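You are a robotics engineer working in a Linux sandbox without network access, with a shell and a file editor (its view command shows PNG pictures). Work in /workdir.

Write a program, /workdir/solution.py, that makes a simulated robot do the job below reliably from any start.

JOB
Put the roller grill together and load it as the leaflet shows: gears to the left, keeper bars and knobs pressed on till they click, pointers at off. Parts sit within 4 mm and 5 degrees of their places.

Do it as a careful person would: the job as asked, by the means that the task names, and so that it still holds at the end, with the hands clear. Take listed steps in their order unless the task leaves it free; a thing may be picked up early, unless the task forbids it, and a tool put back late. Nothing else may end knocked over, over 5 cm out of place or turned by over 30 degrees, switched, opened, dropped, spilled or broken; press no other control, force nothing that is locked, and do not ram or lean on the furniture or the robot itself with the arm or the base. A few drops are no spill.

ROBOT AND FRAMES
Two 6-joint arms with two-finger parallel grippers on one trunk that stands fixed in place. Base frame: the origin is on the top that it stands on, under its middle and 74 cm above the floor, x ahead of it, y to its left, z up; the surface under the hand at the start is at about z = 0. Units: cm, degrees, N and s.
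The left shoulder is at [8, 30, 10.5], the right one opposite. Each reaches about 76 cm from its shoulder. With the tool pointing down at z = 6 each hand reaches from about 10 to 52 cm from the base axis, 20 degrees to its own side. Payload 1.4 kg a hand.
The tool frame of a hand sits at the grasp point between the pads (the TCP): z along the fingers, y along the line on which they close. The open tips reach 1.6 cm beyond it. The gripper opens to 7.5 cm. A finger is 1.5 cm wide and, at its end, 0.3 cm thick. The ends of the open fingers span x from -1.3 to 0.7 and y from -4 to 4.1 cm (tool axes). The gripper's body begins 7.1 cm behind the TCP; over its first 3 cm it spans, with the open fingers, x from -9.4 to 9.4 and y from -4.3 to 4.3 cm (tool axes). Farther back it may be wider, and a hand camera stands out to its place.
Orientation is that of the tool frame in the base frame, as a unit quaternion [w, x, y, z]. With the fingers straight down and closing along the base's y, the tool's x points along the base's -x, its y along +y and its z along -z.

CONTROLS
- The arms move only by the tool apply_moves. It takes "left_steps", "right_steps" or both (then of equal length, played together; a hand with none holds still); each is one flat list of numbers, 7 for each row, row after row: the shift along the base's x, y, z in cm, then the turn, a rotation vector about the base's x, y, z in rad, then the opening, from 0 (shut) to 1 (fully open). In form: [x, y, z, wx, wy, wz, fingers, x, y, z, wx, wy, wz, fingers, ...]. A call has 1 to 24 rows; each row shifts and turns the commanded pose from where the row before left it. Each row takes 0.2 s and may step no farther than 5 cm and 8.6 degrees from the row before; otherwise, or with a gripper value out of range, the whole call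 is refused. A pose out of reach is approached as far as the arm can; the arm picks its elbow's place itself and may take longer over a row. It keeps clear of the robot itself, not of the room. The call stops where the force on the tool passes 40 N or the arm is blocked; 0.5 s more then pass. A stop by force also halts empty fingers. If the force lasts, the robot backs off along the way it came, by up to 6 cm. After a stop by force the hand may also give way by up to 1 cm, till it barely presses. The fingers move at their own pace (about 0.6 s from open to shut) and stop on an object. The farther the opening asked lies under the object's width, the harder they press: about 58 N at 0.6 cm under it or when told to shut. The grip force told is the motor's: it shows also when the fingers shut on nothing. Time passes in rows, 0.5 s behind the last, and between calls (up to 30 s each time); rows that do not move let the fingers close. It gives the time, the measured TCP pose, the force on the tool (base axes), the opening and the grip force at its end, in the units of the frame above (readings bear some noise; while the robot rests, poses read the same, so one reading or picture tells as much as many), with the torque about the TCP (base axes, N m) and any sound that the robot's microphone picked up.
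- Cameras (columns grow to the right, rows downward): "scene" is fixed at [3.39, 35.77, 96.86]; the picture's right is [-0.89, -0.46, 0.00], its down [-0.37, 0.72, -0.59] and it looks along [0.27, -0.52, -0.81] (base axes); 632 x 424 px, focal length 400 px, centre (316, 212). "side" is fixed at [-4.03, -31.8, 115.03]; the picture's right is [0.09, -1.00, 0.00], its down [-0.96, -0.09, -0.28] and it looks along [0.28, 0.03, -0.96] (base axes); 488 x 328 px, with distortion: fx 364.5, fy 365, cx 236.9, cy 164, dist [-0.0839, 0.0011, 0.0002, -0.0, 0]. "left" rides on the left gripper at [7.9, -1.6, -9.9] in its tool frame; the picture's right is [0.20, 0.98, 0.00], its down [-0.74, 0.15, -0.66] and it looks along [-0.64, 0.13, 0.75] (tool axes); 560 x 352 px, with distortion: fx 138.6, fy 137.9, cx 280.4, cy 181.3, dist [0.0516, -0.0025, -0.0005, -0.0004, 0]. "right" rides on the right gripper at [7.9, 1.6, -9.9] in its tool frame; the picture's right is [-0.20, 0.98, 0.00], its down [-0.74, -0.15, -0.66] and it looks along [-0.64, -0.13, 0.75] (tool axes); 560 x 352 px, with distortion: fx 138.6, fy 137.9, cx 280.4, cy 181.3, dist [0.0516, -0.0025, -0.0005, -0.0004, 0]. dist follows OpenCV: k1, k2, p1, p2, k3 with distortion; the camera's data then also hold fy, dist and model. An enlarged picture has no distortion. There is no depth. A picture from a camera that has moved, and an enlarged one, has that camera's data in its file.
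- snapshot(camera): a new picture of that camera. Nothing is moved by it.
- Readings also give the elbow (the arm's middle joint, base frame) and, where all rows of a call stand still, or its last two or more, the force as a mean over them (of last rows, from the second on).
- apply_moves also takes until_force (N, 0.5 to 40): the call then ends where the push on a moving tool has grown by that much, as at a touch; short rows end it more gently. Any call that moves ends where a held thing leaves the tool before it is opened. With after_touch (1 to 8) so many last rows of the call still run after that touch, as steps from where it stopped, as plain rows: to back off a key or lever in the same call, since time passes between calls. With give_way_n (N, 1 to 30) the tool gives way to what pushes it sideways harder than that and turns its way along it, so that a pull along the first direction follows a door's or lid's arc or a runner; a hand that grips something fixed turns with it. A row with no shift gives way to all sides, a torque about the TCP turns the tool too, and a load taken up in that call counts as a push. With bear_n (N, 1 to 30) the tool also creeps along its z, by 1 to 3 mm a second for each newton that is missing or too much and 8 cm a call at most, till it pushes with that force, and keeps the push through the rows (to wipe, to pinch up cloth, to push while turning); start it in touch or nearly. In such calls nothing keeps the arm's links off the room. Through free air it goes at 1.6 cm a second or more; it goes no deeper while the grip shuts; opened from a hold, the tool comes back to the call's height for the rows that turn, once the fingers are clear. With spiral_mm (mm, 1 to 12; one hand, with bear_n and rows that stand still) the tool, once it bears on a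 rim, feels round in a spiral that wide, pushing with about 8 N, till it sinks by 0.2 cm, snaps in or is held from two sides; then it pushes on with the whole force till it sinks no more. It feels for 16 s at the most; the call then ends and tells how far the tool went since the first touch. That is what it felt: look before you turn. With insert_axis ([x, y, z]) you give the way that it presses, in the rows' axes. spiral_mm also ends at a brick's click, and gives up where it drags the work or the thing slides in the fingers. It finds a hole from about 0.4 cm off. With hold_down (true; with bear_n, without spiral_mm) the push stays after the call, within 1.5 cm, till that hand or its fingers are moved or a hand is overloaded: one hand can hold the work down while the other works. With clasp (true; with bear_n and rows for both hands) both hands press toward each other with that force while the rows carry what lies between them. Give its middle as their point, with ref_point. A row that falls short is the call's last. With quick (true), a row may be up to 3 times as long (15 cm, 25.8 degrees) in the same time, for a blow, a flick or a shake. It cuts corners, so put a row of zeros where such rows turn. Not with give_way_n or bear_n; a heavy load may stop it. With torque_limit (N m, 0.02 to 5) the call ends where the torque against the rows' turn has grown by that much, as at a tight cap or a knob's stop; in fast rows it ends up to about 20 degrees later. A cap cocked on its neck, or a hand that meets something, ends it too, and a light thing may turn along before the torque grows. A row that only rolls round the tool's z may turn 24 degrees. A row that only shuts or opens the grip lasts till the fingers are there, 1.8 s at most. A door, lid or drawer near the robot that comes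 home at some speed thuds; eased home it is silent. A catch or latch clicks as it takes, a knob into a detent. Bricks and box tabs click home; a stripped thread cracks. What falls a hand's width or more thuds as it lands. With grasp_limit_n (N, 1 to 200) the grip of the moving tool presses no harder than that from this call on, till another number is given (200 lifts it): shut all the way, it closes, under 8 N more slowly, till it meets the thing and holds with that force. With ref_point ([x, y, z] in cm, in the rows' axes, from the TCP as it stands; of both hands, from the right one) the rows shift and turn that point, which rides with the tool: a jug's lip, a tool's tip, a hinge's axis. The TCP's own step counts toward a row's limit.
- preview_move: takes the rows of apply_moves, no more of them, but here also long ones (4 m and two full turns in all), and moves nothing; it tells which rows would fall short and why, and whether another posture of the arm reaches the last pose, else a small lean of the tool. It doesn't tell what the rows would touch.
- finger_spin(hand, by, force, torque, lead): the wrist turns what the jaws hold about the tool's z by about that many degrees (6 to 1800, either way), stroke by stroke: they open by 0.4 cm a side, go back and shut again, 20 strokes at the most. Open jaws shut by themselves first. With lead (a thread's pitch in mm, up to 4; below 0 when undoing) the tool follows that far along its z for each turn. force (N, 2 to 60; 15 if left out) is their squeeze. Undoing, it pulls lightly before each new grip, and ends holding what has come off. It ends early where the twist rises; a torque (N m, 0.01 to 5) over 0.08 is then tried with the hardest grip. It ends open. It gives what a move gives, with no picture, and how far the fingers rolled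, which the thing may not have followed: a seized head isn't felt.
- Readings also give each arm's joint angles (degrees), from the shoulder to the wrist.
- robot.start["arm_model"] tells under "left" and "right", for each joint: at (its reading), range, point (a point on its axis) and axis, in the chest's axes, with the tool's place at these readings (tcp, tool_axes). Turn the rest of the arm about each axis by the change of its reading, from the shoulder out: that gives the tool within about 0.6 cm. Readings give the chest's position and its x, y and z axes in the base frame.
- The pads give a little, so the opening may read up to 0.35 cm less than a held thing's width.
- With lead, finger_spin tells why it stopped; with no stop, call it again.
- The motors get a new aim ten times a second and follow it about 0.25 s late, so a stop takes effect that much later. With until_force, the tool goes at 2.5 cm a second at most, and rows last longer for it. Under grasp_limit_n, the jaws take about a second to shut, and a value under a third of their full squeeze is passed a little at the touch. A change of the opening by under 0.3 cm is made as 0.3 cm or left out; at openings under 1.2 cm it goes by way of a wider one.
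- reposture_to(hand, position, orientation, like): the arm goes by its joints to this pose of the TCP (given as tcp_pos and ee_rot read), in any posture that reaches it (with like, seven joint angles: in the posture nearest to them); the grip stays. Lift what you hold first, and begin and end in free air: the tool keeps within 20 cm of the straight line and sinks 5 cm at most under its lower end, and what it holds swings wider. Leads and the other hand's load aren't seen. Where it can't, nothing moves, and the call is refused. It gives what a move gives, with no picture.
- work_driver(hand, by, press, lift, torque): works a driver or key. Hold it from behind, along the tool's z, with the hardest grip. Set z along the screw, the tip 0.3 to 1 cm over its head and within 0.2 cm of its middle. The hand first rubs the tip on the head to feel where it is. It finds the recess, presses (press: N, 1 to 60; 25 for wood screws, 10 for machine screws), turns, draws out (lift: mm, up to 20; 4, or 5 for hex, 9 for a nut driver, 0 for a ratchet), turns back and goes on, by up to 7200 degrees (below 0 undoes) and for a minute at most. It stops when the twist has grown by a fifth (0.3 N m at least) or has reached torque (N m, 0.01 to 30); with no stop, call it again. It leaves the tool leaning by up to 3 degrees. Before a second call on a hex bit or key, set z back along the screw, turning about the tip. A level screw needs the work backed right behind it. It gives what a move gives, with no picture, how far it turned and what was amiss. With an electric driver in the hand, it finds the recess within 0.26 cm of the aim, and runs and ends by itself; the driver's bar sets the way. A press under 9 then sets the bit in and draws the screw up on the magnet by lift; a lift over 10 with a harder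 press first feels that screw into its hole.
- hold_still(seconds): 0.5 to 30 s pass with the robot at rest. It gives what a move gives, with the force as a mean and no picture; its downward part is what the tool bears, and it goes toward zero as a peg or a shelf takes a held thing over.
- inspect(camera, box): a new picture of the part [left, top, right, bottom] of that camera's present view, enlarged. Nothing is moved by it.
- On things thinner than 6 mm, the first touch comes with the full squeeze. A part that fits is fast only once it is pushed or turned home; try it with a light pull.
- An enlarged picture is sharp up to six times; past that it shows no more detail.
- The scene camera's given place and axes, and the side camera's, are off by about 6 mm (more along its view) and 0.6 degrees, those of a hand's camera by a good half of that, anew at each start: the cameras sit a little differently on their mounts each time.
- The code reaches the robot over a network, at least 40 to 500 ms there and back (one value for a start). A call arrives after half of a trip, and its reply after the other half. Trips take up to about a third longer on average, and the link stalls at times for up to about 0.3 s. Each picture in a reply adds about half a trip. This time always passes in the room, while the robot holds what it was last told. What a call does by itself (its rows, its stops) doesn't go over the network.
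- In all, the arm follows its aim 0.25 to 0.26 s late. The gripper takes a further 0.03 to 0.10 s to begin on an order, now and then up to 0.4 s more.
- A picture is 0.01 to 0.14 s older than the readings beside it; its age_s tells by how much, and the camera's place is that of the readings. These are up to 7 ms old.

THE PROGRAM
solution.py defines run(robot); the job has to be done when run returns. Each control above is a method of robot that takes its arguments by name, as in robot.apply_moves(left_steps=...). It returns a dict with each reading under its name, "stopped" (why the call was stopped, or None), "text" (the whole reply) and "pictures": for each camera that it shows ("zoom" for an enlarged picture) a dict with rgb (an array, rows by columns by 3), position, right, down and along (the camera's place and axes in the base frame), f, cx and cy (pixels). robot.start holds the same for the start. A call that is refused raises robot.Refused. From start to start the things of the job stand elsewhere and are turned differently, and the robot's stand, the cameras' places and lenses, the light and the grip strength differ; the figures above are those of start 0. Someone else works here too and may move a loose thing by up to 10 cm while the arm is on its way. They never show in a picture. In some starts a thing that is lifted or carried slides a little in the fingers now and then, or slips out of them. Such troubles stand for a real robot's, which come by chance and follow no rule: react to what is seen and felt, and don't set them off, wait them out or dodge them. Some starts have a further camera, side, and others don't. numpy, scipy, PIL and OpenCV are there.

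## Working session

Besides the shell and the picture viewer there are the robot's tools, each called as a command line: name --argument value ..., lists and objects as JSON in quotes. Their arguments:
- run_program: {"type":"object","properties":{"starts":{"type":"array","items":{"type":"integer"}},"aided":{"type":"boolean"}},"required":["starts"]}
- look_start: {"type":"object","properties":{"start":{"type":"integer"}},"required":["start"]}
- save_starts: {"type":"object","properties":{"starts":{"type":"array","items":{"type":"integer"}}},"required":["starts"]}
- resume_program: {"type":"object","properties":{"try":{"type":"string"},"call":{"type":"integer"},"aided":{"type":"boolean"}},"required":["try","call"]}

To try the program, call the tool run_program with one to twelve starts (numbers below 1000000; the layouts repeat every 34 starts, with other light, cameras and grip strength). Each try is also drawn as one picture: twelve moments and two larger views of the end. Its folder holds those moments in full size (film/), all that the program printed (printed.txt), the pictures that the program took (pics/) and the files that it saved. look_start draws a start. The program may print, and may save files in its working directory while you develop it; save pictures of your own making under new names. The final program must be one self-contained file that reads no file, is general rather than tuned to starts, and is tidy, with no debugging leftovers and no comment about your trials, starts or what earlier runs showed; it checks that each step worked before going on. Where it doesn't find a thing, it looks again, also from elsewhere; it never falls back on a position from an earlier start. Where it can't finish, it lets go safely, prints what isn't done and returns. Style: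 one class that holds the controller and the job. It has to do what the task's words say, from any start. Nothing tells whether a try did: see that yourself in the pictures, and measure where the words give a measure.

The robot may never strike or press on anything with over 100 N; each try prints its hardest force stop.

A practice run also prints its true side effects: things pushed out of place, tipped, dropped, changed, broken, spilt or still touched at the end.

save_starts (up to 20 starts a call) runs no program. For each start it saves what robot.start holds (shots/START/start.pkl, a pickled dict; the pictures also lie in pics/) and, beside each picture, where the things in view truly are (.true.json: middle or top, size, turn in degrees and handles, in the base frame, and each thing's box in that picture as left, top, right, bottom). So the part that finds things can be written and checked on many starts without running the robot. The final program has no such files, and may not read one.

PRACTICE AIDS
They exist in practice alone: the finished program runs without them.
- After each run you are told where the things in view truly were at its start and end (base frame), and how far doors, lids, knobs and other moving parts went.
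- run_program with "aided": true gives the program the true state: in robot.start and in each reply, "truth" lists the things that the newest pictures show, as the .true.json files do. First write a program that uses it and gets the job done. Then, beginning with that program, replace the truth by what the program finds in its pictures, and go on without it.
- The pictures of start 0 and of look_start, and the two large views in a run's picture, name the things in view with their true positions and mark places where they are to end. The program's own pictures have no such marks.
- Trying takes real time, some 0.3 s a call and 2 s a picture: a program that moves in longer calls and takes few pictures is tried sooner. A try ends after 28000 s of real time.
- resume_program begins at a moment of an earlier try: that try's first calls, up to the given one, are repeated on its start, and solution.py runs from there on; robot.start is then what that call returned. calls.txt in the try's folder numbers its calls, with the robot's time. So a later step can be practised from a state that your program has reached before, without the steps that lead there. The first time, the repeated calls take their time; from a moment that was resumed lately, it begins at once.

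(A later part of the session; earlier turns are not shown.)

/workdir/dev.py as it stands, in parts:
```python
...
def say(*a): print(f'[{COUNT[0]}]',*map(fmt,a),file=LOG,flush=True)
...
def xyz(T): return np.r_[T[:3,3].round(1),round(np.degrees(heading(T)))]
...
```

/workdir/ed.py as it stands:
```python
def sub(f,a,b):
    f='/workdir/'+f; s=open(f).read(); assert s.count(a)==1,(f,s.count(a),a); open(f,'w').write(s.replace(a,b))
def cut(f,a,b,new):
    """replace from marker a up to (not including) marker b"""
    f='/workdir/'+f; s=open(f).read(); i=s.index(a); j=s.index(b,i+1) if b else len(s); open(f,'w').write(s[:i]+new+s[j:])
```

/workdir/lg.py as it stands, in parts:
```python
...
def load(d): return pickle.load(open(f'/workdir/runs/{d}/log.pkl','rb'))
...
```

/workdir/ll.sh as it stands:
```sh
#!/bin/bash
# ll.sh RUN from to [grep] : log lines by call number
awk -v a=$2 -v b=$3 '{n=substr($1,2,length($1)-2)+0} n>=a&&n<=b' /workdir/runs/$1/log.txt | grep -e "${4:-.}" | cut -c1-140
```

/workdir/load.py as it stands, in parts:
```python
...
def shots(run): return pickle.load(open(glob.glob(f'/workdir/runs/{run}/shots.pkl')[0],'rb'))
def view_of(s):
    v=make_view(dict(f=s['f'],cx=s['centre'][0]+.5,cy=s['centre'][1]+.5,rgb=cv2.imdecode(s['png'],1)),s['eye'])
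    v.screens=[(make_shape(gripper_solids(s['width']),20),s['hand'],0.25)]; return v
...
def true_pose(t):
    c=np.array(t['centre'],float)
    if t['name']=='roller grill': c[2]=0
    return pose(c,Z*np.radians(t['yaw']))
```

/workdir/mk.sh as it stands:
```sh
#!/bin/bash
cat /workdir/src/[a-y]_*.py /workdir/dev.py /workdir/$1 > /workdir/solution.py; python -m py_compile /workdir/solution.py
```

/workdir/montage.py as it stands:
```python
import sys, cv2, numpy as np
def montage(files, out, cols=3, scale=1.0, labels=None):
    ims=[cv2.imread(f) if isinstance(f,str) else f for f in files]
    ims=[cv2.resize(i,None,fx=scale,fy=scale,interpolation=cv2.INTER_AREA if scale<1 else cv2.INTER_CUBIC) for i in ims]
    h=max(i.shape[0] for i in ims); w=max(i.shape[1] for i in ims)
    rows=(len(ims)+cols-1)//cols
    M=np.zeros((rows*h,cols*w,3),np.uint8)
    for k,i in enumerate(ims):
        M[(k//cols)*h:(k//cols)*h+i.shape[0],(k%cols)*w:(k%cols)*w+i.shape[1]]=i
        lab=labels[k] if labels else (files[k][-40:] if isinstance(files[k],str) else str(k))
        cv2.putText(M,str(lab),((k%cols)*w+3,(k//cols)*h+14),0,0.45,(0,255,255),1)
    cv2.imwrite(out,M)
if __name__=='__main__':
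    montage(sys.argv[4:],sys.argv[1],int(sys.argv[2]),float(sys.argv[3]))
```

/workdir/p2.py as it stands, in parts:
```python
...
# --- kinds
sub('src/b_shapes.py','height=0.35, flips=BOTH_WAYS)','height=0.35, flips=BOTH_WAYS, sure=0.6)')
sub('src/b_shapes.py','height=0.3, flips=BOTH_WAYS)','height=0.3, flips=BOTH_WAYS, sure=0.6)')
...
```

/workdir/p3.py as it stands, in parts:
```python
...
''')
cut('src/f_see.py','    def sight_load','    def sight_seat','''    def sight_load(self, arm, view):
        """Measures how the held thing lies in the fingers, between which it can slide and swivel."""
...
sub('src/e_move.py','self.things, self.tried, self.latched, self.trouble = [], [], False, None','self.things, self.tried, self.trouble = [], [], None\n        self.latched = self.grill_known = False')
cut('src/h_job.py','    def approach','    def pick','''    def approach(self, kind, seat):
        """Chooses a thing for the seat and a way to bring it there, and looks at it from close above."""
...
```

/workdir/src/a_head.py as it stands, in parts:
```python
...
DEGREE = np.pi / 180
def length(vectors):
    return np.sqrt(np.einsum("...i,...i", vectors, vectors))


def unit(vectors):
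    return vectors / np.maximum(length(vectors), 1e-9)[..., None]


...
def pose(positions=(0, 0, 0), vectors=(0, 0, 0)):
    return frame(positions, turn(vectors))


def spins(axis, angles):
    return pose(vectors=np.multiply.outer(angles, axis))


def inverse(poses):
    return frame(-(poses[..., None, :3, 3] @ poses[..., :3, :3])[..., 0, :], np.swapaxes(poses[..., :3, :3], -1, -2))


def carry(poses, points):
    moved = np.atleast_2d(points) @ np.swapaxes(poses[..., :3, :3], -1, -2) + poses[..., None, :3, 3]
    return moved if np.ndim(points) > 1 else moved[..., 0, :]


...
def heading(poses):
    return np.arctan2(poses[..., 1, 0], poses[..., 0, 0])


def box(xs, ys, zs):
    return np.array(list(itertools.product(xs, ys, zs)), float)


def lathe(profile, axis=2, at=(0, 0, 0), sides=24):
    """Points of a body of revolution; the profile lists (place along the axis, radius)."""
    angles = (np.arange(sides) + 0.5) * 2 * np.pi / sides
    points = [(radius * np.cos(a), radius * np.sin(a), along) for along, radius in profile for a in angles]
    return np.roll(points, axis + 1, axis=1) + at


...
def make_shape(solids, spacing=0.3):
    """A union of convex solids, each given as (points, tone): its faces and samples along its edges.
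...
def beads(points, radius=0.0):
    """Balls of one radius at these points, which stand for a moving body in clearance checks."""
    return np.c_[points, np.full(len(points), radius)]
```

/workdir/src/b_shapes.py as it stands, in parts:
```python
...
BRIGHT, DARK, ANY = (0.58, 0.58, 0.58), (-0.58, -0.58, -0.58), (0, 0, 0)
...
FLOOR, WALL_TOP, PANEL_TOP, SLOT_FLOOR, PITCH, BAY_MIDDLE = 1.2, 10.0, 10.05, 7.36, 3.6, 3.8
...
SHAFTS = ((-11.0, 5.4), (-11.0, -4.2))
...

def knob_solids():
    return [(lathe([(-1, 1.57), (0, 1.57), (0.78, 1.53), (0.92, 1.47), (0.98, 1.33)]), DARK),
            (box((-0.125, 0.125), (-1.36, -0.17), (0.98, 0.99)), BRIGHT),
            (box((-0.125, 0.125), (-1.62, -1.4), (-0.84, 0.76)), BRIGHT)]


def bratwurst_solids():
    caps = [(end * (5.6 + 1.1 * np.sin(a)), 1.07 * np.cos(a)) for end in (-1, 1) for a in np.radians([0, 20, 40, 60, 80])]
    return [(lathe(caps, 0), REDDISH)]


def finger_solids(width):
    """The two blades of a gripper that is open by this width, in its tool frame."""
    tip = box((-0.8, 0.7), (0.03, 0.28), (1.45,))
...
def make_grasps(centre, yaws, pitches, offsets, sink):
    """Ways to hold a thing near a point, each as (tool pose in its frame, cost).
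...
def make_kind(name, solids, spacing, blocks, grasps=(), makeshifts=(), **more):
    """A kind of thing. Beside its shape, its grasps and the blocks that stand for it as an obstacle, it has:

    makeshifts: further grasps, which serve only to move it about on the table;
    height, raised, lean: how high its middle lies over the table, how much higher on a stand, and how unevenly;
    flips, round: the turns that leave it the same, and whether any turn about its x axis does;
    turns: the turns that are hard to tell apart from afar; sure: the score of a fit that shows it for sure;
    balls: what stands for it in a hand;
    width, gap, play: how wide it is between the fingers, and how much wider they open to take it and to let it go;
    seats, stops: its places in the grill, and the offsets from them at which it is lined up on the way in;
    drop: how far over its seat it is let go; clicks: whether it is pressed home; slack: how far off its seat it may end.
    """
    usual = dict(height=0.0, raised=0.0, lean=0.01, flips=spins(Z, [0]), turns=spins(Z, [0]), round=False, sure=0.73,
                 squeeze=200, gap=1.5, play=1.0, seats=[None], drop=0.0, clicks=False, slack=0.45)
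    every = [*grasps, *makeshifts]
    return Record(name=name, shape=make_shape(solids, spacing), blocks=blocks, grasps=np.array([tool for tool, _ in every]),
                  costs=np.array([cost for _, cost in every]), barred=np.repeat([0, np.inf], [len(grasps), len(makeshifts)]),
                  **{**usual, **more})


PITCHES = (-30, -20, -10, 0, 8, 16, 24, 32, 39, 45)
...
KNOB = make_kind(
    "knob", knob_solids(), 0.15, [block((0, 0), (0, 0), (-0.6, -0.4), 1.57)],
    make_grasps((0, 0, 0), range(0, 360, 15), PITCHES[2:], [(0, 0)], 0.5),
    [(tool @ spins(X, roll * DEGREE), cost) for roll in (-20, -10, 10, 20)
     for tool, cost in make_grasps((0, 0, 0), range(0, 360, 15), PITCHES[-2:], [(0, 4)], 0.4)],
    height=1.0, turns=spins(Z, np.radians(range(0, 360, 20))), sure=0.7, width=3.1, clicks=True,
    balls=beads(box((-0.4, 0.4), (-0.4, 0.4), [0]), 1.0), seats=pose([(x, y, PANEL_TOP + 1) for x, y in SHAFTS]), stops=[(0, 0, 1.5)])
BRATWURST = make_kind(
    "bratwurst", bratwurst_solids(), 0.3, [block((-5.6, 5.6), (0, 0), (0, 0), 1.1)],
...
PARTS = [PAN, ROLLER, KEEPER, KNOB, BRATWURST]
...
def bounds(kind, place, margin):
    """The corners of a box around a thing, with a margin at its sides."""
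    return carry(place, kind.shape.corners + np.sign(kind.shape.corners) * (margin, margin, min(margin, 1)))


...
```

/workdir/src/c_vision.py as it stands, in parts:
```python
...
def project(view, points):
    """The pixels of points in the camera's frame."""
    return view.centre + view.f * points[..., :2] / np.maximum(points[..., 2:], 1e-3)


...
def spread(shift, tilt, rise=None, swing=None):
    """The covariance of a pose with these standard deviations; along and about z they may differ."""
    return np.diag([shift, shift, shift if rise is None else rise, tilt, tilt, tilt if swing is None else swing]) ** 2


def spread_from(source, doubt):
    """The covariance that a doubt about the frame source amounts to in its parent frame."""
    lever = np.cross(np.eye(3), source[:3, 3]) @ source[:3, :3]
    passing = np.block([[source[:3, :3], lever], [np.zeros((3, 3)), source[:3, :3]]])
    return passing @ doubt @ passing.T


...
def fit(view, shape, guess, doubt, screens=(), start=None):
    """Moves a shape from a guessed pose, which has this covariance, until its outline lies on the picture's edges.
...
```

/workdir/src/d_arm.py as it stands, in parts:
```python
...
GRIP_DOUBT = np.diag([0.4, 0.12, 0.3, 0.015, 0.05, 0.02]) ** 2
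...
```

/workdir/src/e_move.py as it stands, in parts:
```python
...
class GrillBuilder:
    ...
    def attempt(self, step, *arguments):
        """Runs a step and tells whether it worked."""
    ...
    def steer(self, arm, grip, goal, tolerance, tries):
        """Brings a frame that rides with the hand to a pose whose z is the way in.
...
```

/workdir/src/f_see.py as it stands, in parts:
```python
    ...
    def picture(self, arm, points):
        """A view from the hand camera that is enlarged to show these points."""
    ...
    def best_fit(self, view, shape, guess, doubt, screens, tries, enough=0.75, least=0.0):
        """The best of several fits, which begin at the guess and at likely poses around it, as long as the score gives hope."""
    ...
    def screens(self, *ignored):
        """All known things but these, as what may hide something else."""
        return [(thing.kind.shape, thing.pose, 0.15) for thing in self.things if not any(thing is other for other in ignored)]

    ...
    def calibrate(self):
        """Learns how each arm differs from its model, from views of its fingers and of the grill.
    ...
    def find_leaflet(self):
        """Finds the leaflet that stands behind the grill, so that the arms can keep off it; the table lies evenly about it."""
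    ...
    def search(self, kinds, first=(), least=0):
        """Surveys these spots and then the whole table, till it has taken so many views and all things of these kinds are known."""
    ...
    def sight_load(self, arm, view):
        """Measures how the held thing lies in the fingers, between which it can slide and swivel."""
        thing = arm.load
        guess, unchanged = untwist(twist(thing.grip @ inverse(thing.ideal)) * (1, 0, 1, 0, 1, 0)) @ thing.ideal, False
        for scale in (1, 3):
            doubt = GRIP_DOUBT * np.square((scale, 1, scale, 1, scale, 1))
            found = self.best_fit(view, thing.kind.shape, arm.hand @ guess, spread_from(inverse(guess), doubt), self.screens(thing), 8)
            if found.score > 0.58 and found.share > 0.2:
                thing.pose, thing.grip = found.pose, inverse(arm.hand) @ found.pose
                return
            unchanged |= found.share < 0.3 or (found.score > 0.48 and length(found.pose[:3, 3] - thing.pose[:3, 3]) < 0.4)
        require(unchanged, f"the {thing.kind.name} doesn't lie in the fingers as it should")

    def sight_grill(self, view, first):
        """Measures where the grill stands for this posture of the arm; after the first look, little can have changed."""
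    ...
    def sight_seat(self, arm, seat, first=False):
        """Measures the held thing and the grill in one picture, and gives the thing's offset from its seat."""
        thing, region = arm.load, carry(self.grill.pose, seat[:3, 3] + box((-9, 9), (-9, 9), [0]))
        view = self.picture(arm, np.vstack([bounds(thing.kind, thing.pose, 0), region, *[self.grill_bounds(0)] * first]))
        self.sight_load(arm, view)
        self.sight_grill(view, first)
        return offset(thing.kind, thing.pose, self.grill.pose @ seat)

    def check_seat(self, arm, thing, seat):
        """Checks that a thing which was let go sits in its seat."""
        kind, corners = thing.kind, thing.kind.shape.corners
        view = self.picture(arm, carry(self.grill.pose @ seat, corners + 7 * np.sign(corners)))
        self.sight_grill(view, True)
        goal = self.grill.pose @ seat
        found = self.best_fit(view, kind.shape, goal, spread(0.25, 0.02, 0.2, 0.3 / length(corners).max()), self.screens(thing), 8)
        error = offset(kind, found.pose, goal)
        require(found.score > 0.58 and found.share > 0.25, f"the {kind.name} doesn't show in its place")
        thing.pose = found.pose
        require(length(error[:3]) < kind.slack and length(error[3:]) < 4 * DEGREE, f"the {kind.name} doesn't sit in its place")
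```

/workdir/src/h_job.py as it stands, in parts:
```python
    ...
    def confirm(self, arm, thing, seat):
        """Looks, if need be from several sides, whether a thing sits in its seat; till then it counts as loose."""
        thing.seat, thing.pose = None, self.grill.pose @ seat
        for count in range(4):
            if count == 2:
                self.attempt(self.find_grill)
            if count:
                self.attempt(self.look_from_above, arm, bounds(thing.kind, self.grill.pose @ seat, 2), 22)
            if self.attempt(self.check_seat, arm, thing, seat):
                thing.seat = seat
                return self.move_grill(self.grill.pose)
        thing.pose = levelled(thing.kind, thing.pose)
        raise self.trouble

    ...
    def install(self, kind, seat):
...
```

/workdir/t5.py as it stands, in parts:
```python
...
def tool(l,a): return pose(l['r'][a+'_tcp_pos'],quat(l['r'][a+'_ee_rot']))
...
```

View /workdir/m.png

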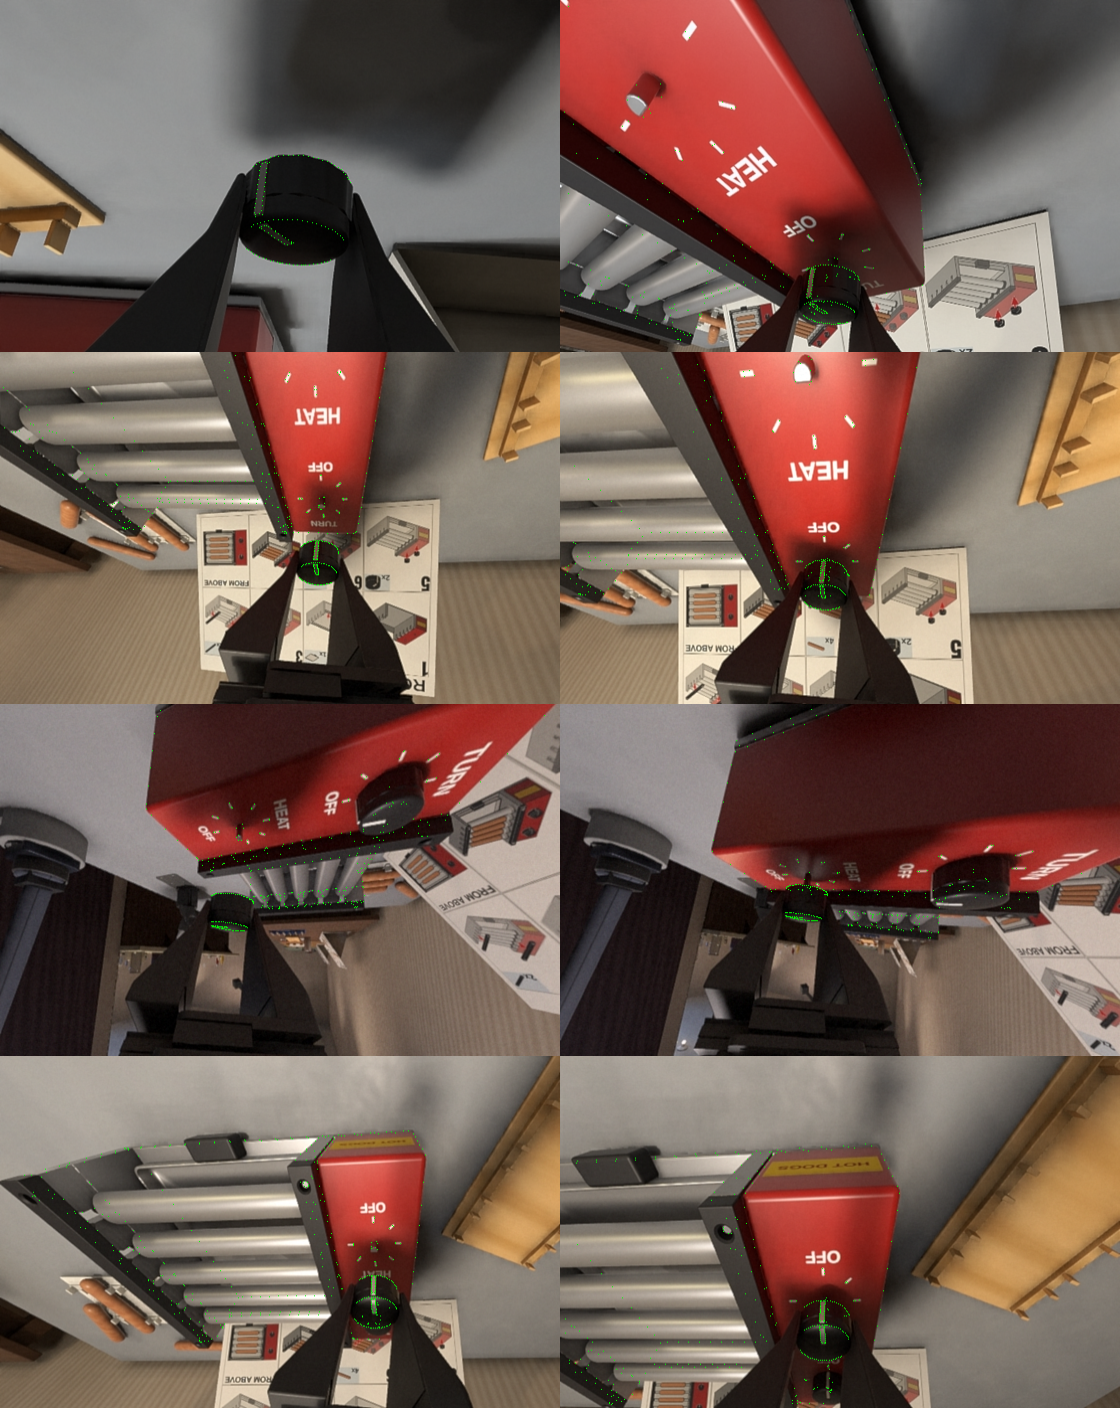

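```bash
cd /workdir && cat > t27.py <<'E'
from load import *
ims=[]
for st in (170,171,174,176,177,180):
    S=shots(f'028_start{st}')
    c=[(q,f) for q in S for f in q['fits'][-1:] if f['name']=='knob' and q['f']>430 and f['score']>0.7 and q['tag']=='']
    for q,f in ([x for x in c if x[0]['width']<3.5][0],[x for x in c if x[0]['width']>3.5][-1]):
        v=view_of(q); u=project(v,carry(inverse(v.eye),f['pose'][:3,3])); r=2.1*v.f/length(f['pose'][:3,3]-v.eye[:3,3])
        im=np.clip(((v.colours-25)/255)**0.55*330,0,255).astype(np.uint8)[:,:,::-1]
        k=150/r; M=np.array([[k,0,150-k*u[0]],[0,k,150-k*u[1]]]); ims.append(cv2.warpAffine(im,M,(300,300),flags=cv2.INTER_CUBIC))
cv2.imwrite('m.png',np.vstack([np.hstack(ims[k:k+4]) for k in range(0,12,4)]))
E
python t27.py
```

```text
(no output)
```

View /workdir/m.png

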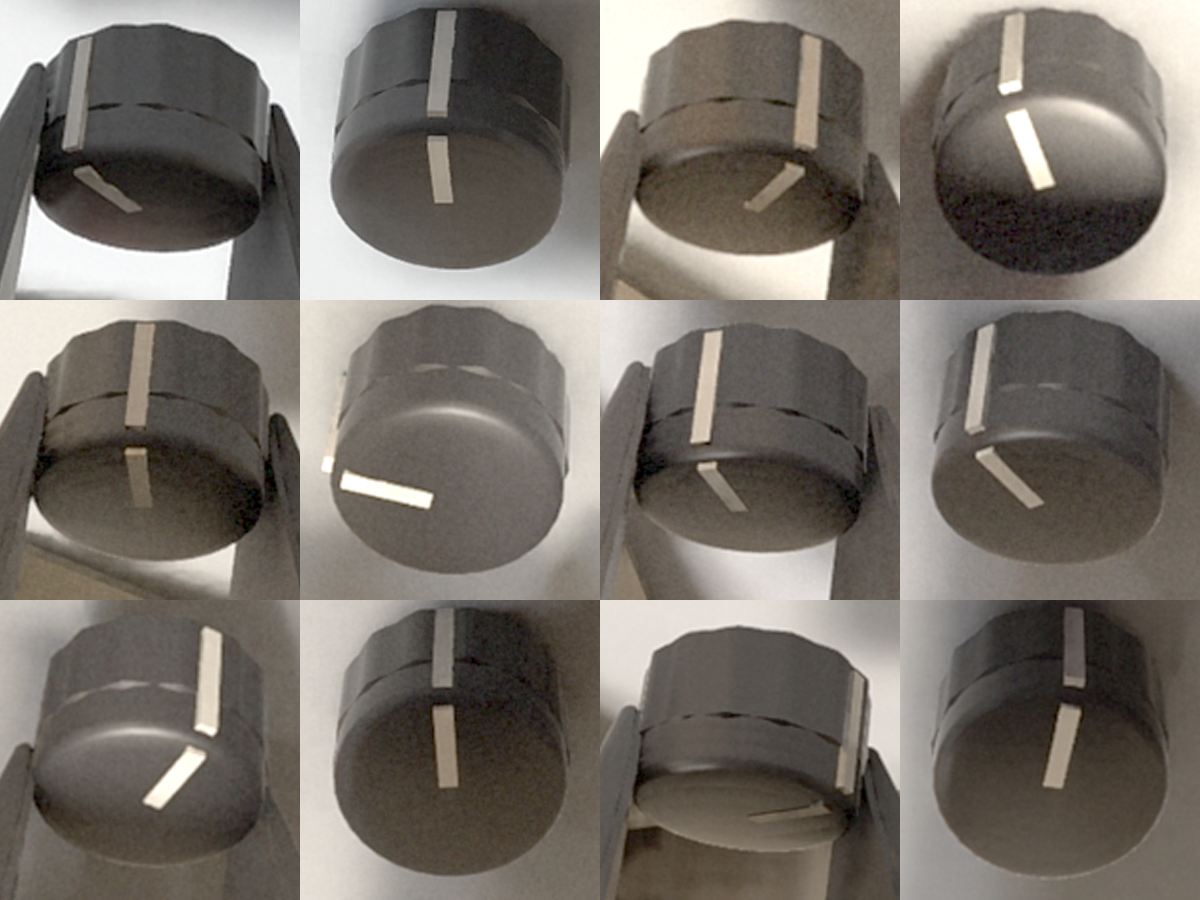

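```bash
cd /workdir && cat > t28.py <<'E'
from load import *
from scipy.optimize import minimize
V=[]
for st in (170,171,173,174,176,177,178,180):
    S=shots(f'028_start{st}')
    c=[(q,f) for q in S for f in q['fits'][-1:] if f['name']=='knob' and q['f']>430 and f['score']>0.7 and q['tag']=='']
    V+=[(view_of(q),f) for q,f in [x for x in c if x[0]['width']<3.5][:2]+[x for x in c if x[0]['width']>3.5][-1:]]
del S
def solids(p):
    Rs,zs,Rc,r,top,y0,y1,s0,s1,ys=p
    cap=[(zs,Rc)]+[(top-r+r*np.sin(a),Rc-r+r*np.cos(a)) for a in np.radians([0,30,60,90])]
    return [(lathe([(-1,Rs),(zs,Rs)]),DARK),(lathe(cap),DARK),(box((-0.125,0.125),(-y1,-y0),(top,1.0)),BRIGHT),(box((-0.125,0.125),(-ys,-1.4),(s0,s1)),BRIGHT)]
def ev(sh):
    return np.mean([fit(v,sh,f['pose'],spread(0.03,0.01,swing=0.03)+spread_from(inverse(f['pose'])@v.eye,spread(0,0,0.1))).score for v,f in V])
print(len(V),'old',ev(KNOB.shape))
p=np.array([1.56,0.2,1.5,0.25,0.97,0.17,1.3,-0.84,0.76,1.62]); st=np.array([.02,.06,.02,.06,.015,.03,.03,.04,.04,.02]); best=ev(make_shape(solids(p),0.15)); print(best)
for rnd in range(5):
    for i in range(len(p)):
        for s in (1,-1):
            q=p.copy(); q[i]+=s*st[i]
            if q[4]>0.995: continue
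            e=ev(make_shape(solids(q),0.15))
            if e>best+1e-4: p,best=q,e; break
    print(p.round(3).tolist(),round(best,4),flush=True)
E
timeout 550 python t28.py
```

```text
24 old 0.7641209533222652
0.7310455507258734
[1.54, 0.14, 1.52, 0.25, 0.97, 0.17, 1.33, -0.88, 0.76, 1.62] 0.7456
[1.56, 0.14, 1.52, 0.25, 0.97, 0.17, 1.36, -0.84, 0.76, 1.64] 0.7503
[1.56, 0.14, 1.52, 0.25, 0.97, 0.14, 1.39, -0.84, 0.76, 1.64] 0.7511
[1.56, 0.14, 1.52, 0.25, 0.97, 0.17, 1.39, -0.84, 0.76, 1.64] 0.7517
[1.56, 0.14, 1.52, 0.25, 0.97, 0.17, 1.39, -0.84, 0.76, 1.64] 0.7517
```

```bash
cd /workdir && cat > t29.py <<'E'
from load import *
D=pickle.load(open('/tmp/knobs.pkl','rb'))
def solids(Rs,zs,Rc,r,top,one):
    cap=[(top-r+r*np.sin(a),Rc-r+r*np.cos(a)) for a in np.radians([0,30,60,90])]
    body=[lathe([(-1,Rs),(zs,Rs)]+cap)] if one else [lathe([(-1,Rs),(zs,Rs)]),lathe([(zs,Rc)]+cap)]
    return [(b,DARK) for b in body]+[(box((-0.125,0.125),(-1.37,-0.17),(top+.01,top+.02)),BRIGHT),(box((-0.125,0.125),(-1.63,-1.4),(-0.84,0.76)),BRIGHT)]
V=[view_of(s) for _,_,s,_,_ in D]
for name,sh in [('old',KNOB.shape)]+[(p,make_shape(solids(*p),0.15)) for p in ((1.56,.14,1.52,.25,.97,0),(1.56,.14,1.52,.25,.97,1),(1.55,.14,1.5,.25,.97,1),(1.55,-.5,1.5,.25,.97,1),(1.54,-.5,1.49,.25,.96,1))]:
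    R=[]
    for v,(st,c,s,k,g) in zip(V,D):
        f=fit(v,sh,k['pose'],k['doubt'])
        seat=min((g['pose']@x for x in KNOB.seats),key=lambda p:length(p[:3,3]-k['pose'][:3,3]))
        e=f.pose[:3,3]-seat[:3,3]; ray=unit(seat[:3,3]-s['eye'][:3,3]); h=unit(ray*(1,1,0)); side=np.cross(Z,h)
        if ray[2]<-0.3: R.append([e@h,e@side,e[2],f.score])
    print(name,len(R),np.mean(R,0),np.std(R,0))
E
python t29.py
```

```text
old 15 [ 0.19 -0.02 -0.18  0.8 ] [0.06 0.02 0.09 0.02]
(1.56, 0.14, 1.52, 0.25, 0.97, 0) 15 [ 0.16 -0.01 -0.14  0.73] [0.06 0.03 0.07 0.03]
(1.56, 0.14, 1.52, 0.25, 0.97, 1) 15 [ 0.16 -0.01 -0.14  0.81] [0.05 0.02 0.06 0.02]
(1.55, 0.14, 1.5, 0.25, 0.97, 1) 15 [ 0.13 -0.01 -0.12  0.81] [0.05 0.02 0.06 0.02]
(1.55, -0.5, 1.5, 0.25, 0.97, 1) 15 [ 0.13 -0.01 -0.12  0.81] [0.05 0.02 0.06 0.02]
(1.54, -0.5, 1.49, 0.25, 0.96, 1) 15 [ 0.1  -0.01 -0.09  0.81] [0.05 0.02 0.05 0.02]
```

```bash
cd /workdir && sed -i "s/        f=fit(v,sh,k\['pose'\],k\['doubt'\])/        f=Record(pose=k['pose'])\n        for _ in range(6): f=fit(v,sh,f.pose,k['doubt'])/" t29.py && python t29.py
```

```text
old 15 [ 0.2  -0.02 -0.2   0.8 ] [0.12 0.02 0.14 0.02]
(1.56, 0.14, 1.52, 0.25, 0.97, 0) 15 [ 0.13 -0.01 -0.13  0.73] [0.09 0.03 0.09 0.03]
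(1.56, 0.14, 1.52, 0.25, 0.97, 1) 15 [ 0.14 -0.01 -0.14  0.81] [0.07 0.02 0.09 0.02]
(1.55, 0.14, 1.5, 0.25, 0.97, 1) 15 [ 0.1  -0.01 -0.11  0.81] [0.07 0.02 0.08 0.02]
(1.55, -0.5, 1.5, 0.25, 0.97, 1) 15 [ 0.1  -0.01 -0.1   0.81] [0.06 0.02 0.07 0.02]
(1.54, -0.5, 1.49, 0.25, 0.96, 1) 15 [ 0.03 -0.01 -0.06  0.81] [0.07 0.02 0.07 0.02]
```

```bash
cd /workdir && for s in 170 174 175 177 178; do awk '/PLAN/{k=($3=="knob")} k&&/steer/{last=$7} k&&/bear/{if(!b){printf "%s dz %s:", $1,last; b=1; z0=$6}; printf " %s/%.2f",$3,$6-z0} k&&/snap/{printf " SNAP"} b&&(/fingers/||/SETBACK/){print ""; b=0}' runs/028_start$s/log.txt; done; ./ll.sh 028_start174 530 556
```

```text
[570] dz 0.1: 8/0.00 13/-0.23 18/-0.55 SNAP 23/-1.02 0/0.03
[610] dz -0.1: 8/0.00 13/-0.10 SNAP 18/-0.34 0/0.11
[514] dz 1.1: 8/0.00 13/-0.12 18/-0.41 23/-0.73 27/-1.02 0/0.13
[544] dz 1.5: 8/0.00 SNAP 13/-0.20 0/0.12
[602] dz -1.1: 8/0.00 SNAP 13/-0.13 0/0.08
[568] dz -0.1: 8/0.00 13/-0.18 SNAP 18/-0.32 0/0.16
[615] dz -1.1: 8/0.00 13/-0.01 18/-0.13 23/-0.67 27/-0.84 0/0.20
[661] dz 0: 8/0.00 13/-0.08 SNAP 18/-0.29 0/0.03
[816] dz -0: 8/0.00 SNAP 13/-0.13 0/0.01
[886] dz -0.7: 8/0.00 13/-0.16 18/-0.37 23/-0.53 27/-1.19 0/-0.68
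[965] dz -0.4: 8/0.00 13/-0.05 18/-0.19 23/-0.48 27/-0.53 0/0.00
[1000] dz -0.5: 8/0.00 13/-0.01 18/-0.21 23/-0.44 27/-0.48 0/0.04
[1037] dz -0.2: 8/0.00 SNAP 13/-0.17 0/-0.06
[575] dz 0.3: 8/0.00 SNAP 13/-0.11 0/0.03
[691] dz 1: 8/0.00 SNAP 13/-0.18 0/-0.03
[756] dz -1.4: 8/0.00 SNAP 13/-0.28 0/0.25
[532]  v119 knob 0.84/0.68 [-0.01 0.04 -0.02 0.7 -0.2 0]
[532]  v119 grill 0.79/0.60 [-0.18 -0.32 -0.27 -0.2 -0.1 -0.3]
[532]  seat [-0.28 -0.07 6.24 5.4 -1.9 0.7]
[533]   steer 1/0.25 [-0.05 0.06 0.04 0.1 -0.1 0.3] z 14.36 F [-4 3 -1]
[534]  v120 knob 0.79/0.68 [-0.02 -0.02 0.03 -0.5 0 0]
[534]  v120 grill 0.76/0.40 [0.06 -0.06 0.03 0.1 -0.1 -0.1]
[534]  seat [-0.09 0.09 2.45 -0.4 0 0.4]
[535]   steer 1/0.13 [0.05 0.01 -0.04 -1.4 0.4 -0.1] z 13.84 F [-4 3 -2]
[538]   steer 3/0.09 [-0.06 0.01 -0.02 0.5 -0.3 0.1] z 13.38 F [3 -2 1]
[539]  v121 knob 0.77/0.68 [-0.01 -0.04 -0.01 1.7 -0.5 -0]
[539]  v121 grill 0.76/0.41 [-0.03 0.03 0.12 -0 -0 0.1]
[539]  seat [-0.02 -0.04 1.36 2.2 -0.6 -0.1]
[541]   steer 2/0.13 [0.06 0.04 -0 1.6 -0.2 -0.2] z 12.70 F [-1 1 1]
[543]   steer 2/0.15 [0.04 0.07 0.46 1.5 -0.1 -0.1] z 12.49 F [-2 1 0]
[544]   bear 8 True z 11.60 F [4 -2 12]
[545] TEXT heard: snap
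[545]   bear 13 True z 11.40 F [3 -1 18]
[546]   bear 0 True z 11.72 F [3 -2 4]
[547]  v122 knob 0.81/0.50 [-0.01 -0.03 0.01 -0.3 0.1 -0]
[547]  v122 grill 0.76/0.42 [-0.17 0.16 -0.06 0.1 -0 0.2]
[547]  seat [0.06 0.24 -0.23 1 -0 0.1]
[548]   fingers 4.10 -> 4.10 0.00
[549]   fingers 4.10 -> 4.10 0.10
[551]  v123 grill 0.78/0.54 [0.1 -0.12 -0.23 -0.1 -0.2 -0.3]
[551]  v123 knob 0.84/0.82 [0.04 -0.03 -0.06 -0.1 -0 -1]
[551] CHECK knob [0.04 -0.03 -0.06 -0.1 -0 -1]
[551] PLAN knob left 0.87 [55.6 44 1 47]
[556]  v124 first [0.69, 0.67, 0.66, 0.66, 0.68, 0.66, 0.66, 0.77, 0.77] [0.24 0.02 -0.23 0 0 0.1]
```

```bash
cd /workdir && cat > p4.py <<'E'
from ed import *
cut('src/b_shapes.py','def knob_solids','def bratwurst_solids','''def knob_solids():
    return [(lathe([(-1, 1.55), (-0.5, 1.55), (0.72, 1.5), (0.84, 1.465), (0.93, 1.375), (0.965, 1.25)]), DARK),
            (box((-0.125, 0.125), (-1.37, -0.17), (0.98, 0.99)), BRIGHT),
            (box((-0.125, 0.125), (-1.63, -1.4), (-0.84, 0.76)), BRIGHT)]


def knob_grasps(pitches, cost, sink):
    """Grasps of a knob; the more they lean, the more it matters that the pointer faces the hand camera."""
    grasps = make_grasps((0, 0, 0), range(0, 360, 15), pitches, [(0, cost)], sink)
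    return [(tool, cost + max(tool[1, 0] / length(tool[:2, 0]) + 0.5, 0) * (0.5 + 6 * length(tool[:2, 2]) ** 2)) for tool, cost in grasps]


''')
cut('src/b_shapes.py','    make_grasps((0, 0, 0), range(0, 360, 15), PITCHES[2:]','BRATWURST = ','''    knob_grasps(PITCHES[2:], 0, 0.5),
    [(tool @ spins(X, roll * DEGREE), cost) for roll in (-20, -10, 10, 20) for tool, cost in knob_grasps(PITCHES[-2:], 4, 0.4)],
    height=1.0, turns=spins(Z, np.radians(range(0, 360, 20))), sure=0.7, width=3.1, twirl=0.1, clicks=True,
    balls=beads(box((-0.4, 0.4), (-0.4, 0.4), [0]), 1.0), seats=pose([(x, y, PANEL_TOP + 0.96) for x, y in SHAFTS]),
    stops=[(0, 0, 1.25)])
''')
sub('src/b_shapes.py','gap=1.5, play=1.0,','gap=1.5, play=1.0, twirl=0.0,')
sub('src/b_shapes.py','    seats, stops: its','    twirl: how far it may roll between the fingers about its z;\n    seats, stops: its')
sub('src/f_see.py','''            doubt = GRIP_DOUBT * np.square((scale, 1, scale, 1, scale, 1))
            found = self.best_fit(view, thing.kind.shape, arm.hand @ guess, spread_from(inverse(guess), doubt), self.screens(thing), 8)
            if found.score > 0.58 and found.share > 0.2:
                thing.pose, thing.grip = found.pose, inverse(arm.hand) @ found.pose
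''','''            doubt = spread_from(inverse(guess), GRIP_DOUBT * np.square((scale, 1, scale, 1, scale, 1))) + spread(0, 0, 0, thing.kind.twirl)
            found = self.best_fit(view, thing.kind.shape, arm.hand @ guess, doubt, self.screens(thing), 8)
            if found.score > 0.58 and found.share > 0.2:
                thing.pose, thing.grip = found.pose, inverse(arm.hand) @ found.pose
                thing.ideal = thing.ideal @ spins(Z, bool(thing.kind.twirl) * heading(inverse(guess) @ thing.grip))
''')
sub('src/f_see.py','''        self.sight_load(arm, view)
        self.sight_grill(view, first)''','''        self.sight_load(arm, self.picture(arm, bounds(KNOB, thing.pose, 0.5)) if thing.kind is KNOB else view)
        self.sight_grill(view, first)''')
sub('src/f_see.py','''        goal = self.grill.pose @ seat
        found =''','''        goal = self.grill.pose @ seat
        if kind is KNOB:
            view = self.picture(arm, bounds(kind, goal, 1))
        found =''')
sub('src/h_job.py','''            if count:
                self.attempt(self.look''','''            if count or thing.kind is KNOB:
                self.attempt(self.look''')
E
python p4.py && cat > x9.py <<'E'
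class Dev(Dev):
    def assemble(self):
        self.calibrate(); self.find_leaflet(); self.search(PARTS,least=4); self.unseen=[]
        for seat in KNOB.seats: self.install(KNOB,seat)
    def tr(self,tag):
        T=self.robot.truth; g=[t for t in T if t['name']=='roller grill']
        if g:
            G=true_pose(g[0]); ks=[inverse(G)@true_pose(t) for t in T if t['name']=='dial knob' and t['centre'][2]>9]
            say('TRUE',tag,*[xyz(k) for k in ks])
    def sight_seat(self,arm,seat,first=False):
        e=super().sight_seat(arm,seat,first); self.tr(''); return e
    def check_seat(self,arm,thing,seat):
        try: super().check_seat(arm,thing,seat)
        finally: self.tr('check')
    def trim(self,arm,seat):
        self.sight_seat(arm,seat)
        if seat[1,3]>0:
            say('TURN'); self.steer(arm,arm.load.grip,arm.load.pose@spins(Z,0.15),0.12,2)
        super().trim(arm,seat)
E
./mk.sh x9.py && python - <<'E'
exec(open('/workdir/load.py').read())
for t,c in list(zip(KNOB.grasps,KNOB.costs))[16:240:24]: print(t[:3,0],t[:3,2],round(c,2))
E
```

```text
[-0.85 -0.49  0.17] [-0.15 -0.09 -0.98] 0.06
[-0.25 -0.95  0.17] [-0.04 -0.17 -0.98] 0.06
[ 0.49 -0.85  0.17] [ 0.09 -0.15 -0.98] 0.06
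[ 0.95 -0.25  0.17] [ 0.17 -0.04 -0.98] 0.23
[0.85 0.49 0.17] [ 0.15  0.09 -0.98] 0.74
[0.25 0.95 0.17] [ 0.04  0.17 -0.98] 1.06
[-0.49  0.85  0.17] [-0.09  0.15 -0.98] 0.99
[-0.95  0.25  0.17] [-0.17  0.04 -0.98] 0.58
[ 0.39 -0.67 -0.63] [-0.59  0.34 -0.73] 4.95
[-0.39  0.67 -0.63] [ 0.59 -0.34 -0.73] 8.87
```

run_program --starts '[215,216,217,218,219,220]' --aided true

```text
start 215: the simulator could not run this start; take another

start 216: the program ran to its end; ended at 390 s after 233 calls; force stops 0; side effects: none; picture: runs/029_start216/film.png
truly, at the start (base frame, cm): roller grill middle [35.0, -3.9, 5.6], turned -94.0 degrees; drip pan middle [32.7, -33.1, 1.2], turned 89.0 degrees; steel roller middle [18.8, 31.4, 1.4], turned 72.0 degrees; steel roller middle [27.8, 27.4, 2.7], turned -104.0 degrees; steel roller middle [32.4, 26.3, 2.7], turned -104.0 degrees; steel roller middle [37.1, 25.2, 2.7], turned -104.0 degrees; steel roller middle [41.8, 24.0, 2.7], turned -104.0 degrees; bratwurst middle [55.7, -27.9, 2.1], turned 1.0 degrees; bratwurst middle [52.4, -50.3, 1.1], turned 11.0 degrees; bratwurst middle [55.9, -36.7, 2.1], turned 1.0 degrees; bratwurst middle [56.0, -41.1, 2.1], turned 1.0 degrees; keeper bar middle [30.1, -46.5, 0.7], turned -89.0 degrees; dial knob middle [52.4, 25.8, 1.0], turned 159.0 degrees; keeper bar middle [30.3, -55.6, 0.7], turned -72.0 degrees; dial knob middle [64.0, 29.6, 1.0], turned 35.0 degrees; roller rest middle [32.4, 26.3, 1.4], turned -104.0 degrees
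truly, at the end (base frame, cm): roller grill middle [35.0, -3.9, 5.6], turned -94.0 degrees; drip pan middle [32.7, -33.1, 1.2], turned 89.0 degrees; steel roller middle [18.8, 31.4, 1.4], turned 72.0 degrees; steel roller middle [27.8, 27.4, 2.7], turned -104.0 degrees; steel roller middle [32.4, 26.3, 2.7], turned -104.0 degrees; steel roller middle [37.1, 25.2, 2.7], turned -104.0 degrees; steel roller middle [41.8, 24.0, 2.7], turned -104.0 degrees; bratwurst middle [55.7, -27.9, 2.1], turned 1.0 degrees; bratwurst middle [52.4, -50.3, 1.1], turned 11.0 degrees; bratwurst middle [55.9, -36.7, 2.1], turned 1.0 degrees; bratwurst middle [56.0, -41.1, 2.1], turned 1.0 degrees; keeper bar middle [30.1, -46.5, 0.7], turned -89.0 degrees; dial knob middle [41.1, 6.7, 11.0], turned -95.0 degrees; keeper bar middle [30.3, -55.6, 0.7], turned -72.0 degrees; dial knob middle [31.5, 7.3, 11.0], turned -96.0 degrees; roller rest middle [32.4, 26.3, 1.4], turned -104.0 degrees

start 217: the program ran to its end; ended at 584 s after 253 calls; force stops 0; side effects: none; picture: runs/029_start217/film.png
truly, at the start (base frame, cm): roller grill middle [36.7, -10.2, 5.6], turned -90.0 degrees; drip pan middle [32.8, -37.0, 1.2], turned -91.0 degrees; steel roller middle [21.4, 23.7, 2.7], turned -91.0 degrees; steel roller middle [26.2, 23.6, 2.7], turned -91.0 degrees; steel roller middle [31.0, 23.5, 2.7], turned -91.0 degrees; steel roller middle [35.8, 23.5, 2.7], turned -91.0 degrees; steel roller middle [40.6, 23.4, 2.7], turned -91.0 degrees; bratwurst middle [52.5, -33.9, 2.1], turned 0.0 degrees; bratwurst middle [52.5, -38.3, 2.1], turned 0.0 degrees; bratwurst middle [52.5, -42.7, 2.1], turned 0.0 degrees; bratwurst middle [60.1, -57.5, 1.1],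 turned -16.0 degrees; keeper bar middle [20.8, -49.6, 0.7], turned -92.0 degrees; dial knob middle [63.4, 26.9, 1.0], turned 140.0 degrees; keeper bar middle [18.3, -55.9, 0.7], turned 83.0 degrees; dial knob middle [47.5, 38.4, 1.0], turned -106.0 degrees; roller rest middle [31.0, 23.5, 1.4], turned -91.0 degrees
truly, at the end (base frame, cm): roller grill middle [36.7, -10.2, 5.6], turned -90.0 degrees; drip pan middle [32.8, -37.0, 1.2], turned -91.0 degrees; steel roller middle [21.4, 23.7, 2.7], turned -91.0 degrees; steel roller middle [26.2, 23.6, 2.7], turned -91.0 degrees; steel roller middle [31.0, 23.5, 2.7], turned -91.0 degrees; steel roller middle [35.8, 23.5, 2.7], turned -91.0 degrees; steel roller middle [40.6, 23.4, 2.7], turned -91.0 degrees; bratwurst middle [52.5, -33.9, 2.1], turned 0.0 degrees; bratwurst middle [52.5, -38.3, 2.1], turned 0.0 degrees; bratwurst middle [52.5, -42.7, 2.1], turned 0.0 degrees; bratwurst middle [60.1, -57.5, 1.1], turned -16.0 degrees; keeper bar middle [20.8, -49.6, 0.7], turned -92.0 degrees; dial knob middle [32.5, 0.8, 11.0], turned -90.0 degrees; keeper bar middle [18.3, -55.9, 0.7], turned 83.0 degrees; dial knob middle [42.1, 0.8, 11.0], turned -91.0 degrees; roller rest middle [31.0, 23.5, 1.4], turned -91.0 degrees

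start 218: the program ran to its end; ended at 536 s after 259 calls; force stops 0; side effects: none; picture: runs/029_start218/film.png
truly, at the start (base frame, cm): roller grill middle [38.4, 22.6, 5.6], turned -91.0 degrees; drip pan middle [19.6, -6.1, 1.2], turned 89.0 degrees; steel roller middle [18.8, 46.1, 1.4], turned -113.0 degrees; steel roller middle [31.4, 53.5, 2.7], turned -94.0 degrees; steel roller middle [36.2, 53.2, 2.7], turned -94.0 degrees; steel roller middle [41.0, 52.8, 2.7], turned -94.0 degrees; steel roller middle [45.8, 52.5, 2.7], turned -94.0 degrees; bratwurst middle [37.8, -2.4, 1.1], turned 75.0 degrees; bratwurst middle [52.5, -8.3, 2.1], turned 0.0 degrees; bratwurst middle [33.1, -25.5, 1.1], turned 164.0 degrees; bratwurst middle [54.7, -24.6, 1.1], turned 160.0 degrees; keeper bar middle [32.5, -19.8, 0.7], turned -90.0 degrees; dial knob middle [56.9, 47.6, 1.0], turned 150.0 degrees; keeper bar middle [25.4, -35.0, 0.7], turned 102.0 degrees; dial knob middle [61.3, 54.8, 1.0], turned -56.0 degrees; roller rest middle [36.2, 53.2, 1.4], turned -94.0 degrees
truly, at the end (base frame, cm): roller grill middle [38.4, 22.6, 5.6], turned -91.0 degrees; drip pan middle [19.6, -6.1, 1.2], turned 89.0 degrees; steel roller middle [18.8, 46.1, 1.4], turned -113.0 degrees; steel roller middle [31.4, 53.5, 2.7], turned -94.0 degrees; steel roller middle [36.2, 53.2, 2.7], turned -94.0 degrees; steel roller middle [41.0, 52.8, 2.7], turned -94.0 degrees; steel roller middle [45.8, 52.5, 2.7], turned -94.0 degrees; bratwurst middle [37.8, -2.4, 1.1], turned 75.0 degrees; bratwurst middle [52.5, -8.3, 2.1], turned 0.0 degrees; bratwurst middle [33.1, -25.5, 1.1], turned 164.0 degrees; bratwurst middle [54.7, -24.6, 1.1], turned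 160.0 degrees; keeper bar middle [32.5, -19.8, 0.7], turned -90.0 degrees; dial knob middle [34.4, 33.7, 11.0], turned -91.0 degrees; keeper bar middle [25.4, -35.0, 0.7], turned 102.0 degrees; dial knob middle [44.0, 33.6, 11.0], turned -91.0 degrees; roller rest middle [36.2, 53.2, 1.4], turned -94.0 degrees

start 219: the program ran to its end; ended at 529 s after 267 calls; force stops 0; side effects: none; picture: runs/029_start219/film.png
truly, at the start (base frame, cm): roller grill middle [37.6, -20.4, 5.6], turned -87.0 degrees; drip pan middle [31.6, -46.8, 1.2], turned -90.0 degrees; steel roller middle [19.0, 12.6, 2.7], turned -89.0 degrees; steel roller middle [23.8, 12.7, 2.7], turned -89.0 degrees; steel roller middle [28.6, 12.7, 2.7], turned -89.0 degrees; steel roller middle [33.4, 12.8, 2.7], turned -89.0 degrees; steel roller middle [38.2, 12.9, 2.7], turned -89.0 degrees; bratwurst middle [52.9, -42.8, 2.1], turned 26.0 degrees; bratwurst middle [54.9, -46.7, 2.1], turned 26.0 degrees; bratwurst middle [25.4, -73.5, 1.1], turned -22.0 degrees; bratwurst middle [54.1, -63.8, 1.1], turned 161.0 degrees; keeper bar middle [32.5, -59.8, 0.7], turned -90.0 degrees; dial knob middle [47.4, 18.5, 1.0], turned -58.0 degrees; keeper bar middle [27.4, -64.5, 0.7], turned -97.0 degrees; dial knob middle [60.3, 19.0, 1.0], turned 140.0 degrees; roller rest middle [28.6, 12.7, 1.4], turned -89.0 degrees
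truly, at the end (base frame, cm): roller grill middle [37.6, -20.4, 5.6], turned -87.0 degrees; drip pan middle [31.6, -46.8, 1.2], turned -90.0 degrees; steel roller middle [19.0, 12.6, 2.7], turned -89.0 degrees; steel roller middle [23.8, 12.7, 2.7], turned -89.0 degrees; steel roller middle [28.6, 12.7, 2.7], turned -89.0 degrees; steel roller middle [33.4, 12.8, 2.7], turned -89.0 degrees; steel roller middle [38.2, 12.9, 2.7], turned -89.0 degrees; bratwurst middle [52.9, -42.8, 2.1], turned 26.0 degrees; bratwurst middle [54.9, -46.7, 2.1], turned 26.0 degrees; bratwurst middle [25.4, -73.5, 1.1], turned -22.0 degrees; bratwurst middle [54.1, -63.8, 1.1], turned 161.0 degrees; keeper bar middle [32.5, -59.8, 0.7], turned -90.0 degrees; dial knob middle [42.5, -9.1, 11.0], turned -86.0 degrees; keeper bar middle [27.4, -64.5, 0.7], turned -97.0 degrees; dial knob middle [32.9, -9.6, 11.0], turned -88.0 degrees; sausage board middle [55.8, -48.7, 1.1], turned 26.0 degrees

start 220: the program ran to its end; ended at 454 s after 291 calls; force stops 0; side effects: none; picture: runs/029_start220/film.png
truly, at the start (base frame, cm): roller grill middle [36.7, 0.6, 5.6], turned -84.0 degrees; drip pan middle [28.8, -27.1, 1.2], turned -92.0 degrees; steel roller middle [17.7, 24.3, 1.4], turned 93.0 degrees; steel roller middle [30.3, 30.1, 2.7], turned -84.0 degrees; steel roller middle [35.0, 30.6, 2.7], turned -84.0 degrees; steel roller middle [39.8, 31.2, 2.7], turned -84.0 degrees; steel roller middle [44.6, 31.7, 2.7], turned -84.0 degrees; bratwurst middle [50.9, -22.5, 2.1], turned 3.0 degrees; bratwurst middle [51.2, -26.9, 2.1], turned 3.0 degrees; bratwurst middle [51.4, -31.3, 2.1], turned 3.0 degrees; bratwurst middle [53.0, -47.6, 1.1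], turned 140.0 degrees; keeper bar middle [28.9, -41.4, 0.7], turned -86.0 degrees; dial knob middle [54.6, 28.7, 1.0], turned -90.0 degrees; keeper bar middle [32.8, -47.8, 0.7], turned 77.0 degrees; dial knob middle [56.9, 36.0, 1.0], turned 87.0 degrees; roller rest middle [35.0, 30.6, 1.4], turned -84.0 degrees
truly, at the end (base frame, cm): roller grill middle [36.6, 0.6, 5.6], turned -84.0 degrees; drip pan middle [28.8, -27.1, 1.2], turned -92.0 degrees; steel roller middle [17.7, 24.3, 1.4], turned 93.0 degrees; steel roller middle [30.3, 30.1, 2.7], turned -84.0 degrees; steel roller middle [35.0, 30.6, 2.7], turned -84.0 degrees; steel roller middle [39.8, 31.2, 2.7], turned -84.0 degrees; steel roller middle [44.6, 31.7, 2.7], turned -84.0 degrees; bratwurst middle [50.9, -22.5, 2.1], turned 3.0 degrees; bratwurst middle [51.2, -26.9, 2.1], turned 3.0 degrees; bratwurst middle [51.4, -31.3, 2.1], turned 3.0 degrees; bratwurst middle [53.0, -47.6, 1.1], turned 140.0 degrees; keeper bar middle [28.9, -41.4, 0.7], turned -86.0 degrees; dial knob middle [40.9, 12.0, 11.0], turned -84.0 degrees; keeper bar middle [32.8, -47.8, 0.7], turned 77.0 degrees; dial knob middle [31.4, 11.1, 11.0], turned -83.0 degrees; roller rest middle [35.0, 30.6, 1.4], turned -84.0 degrees
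```

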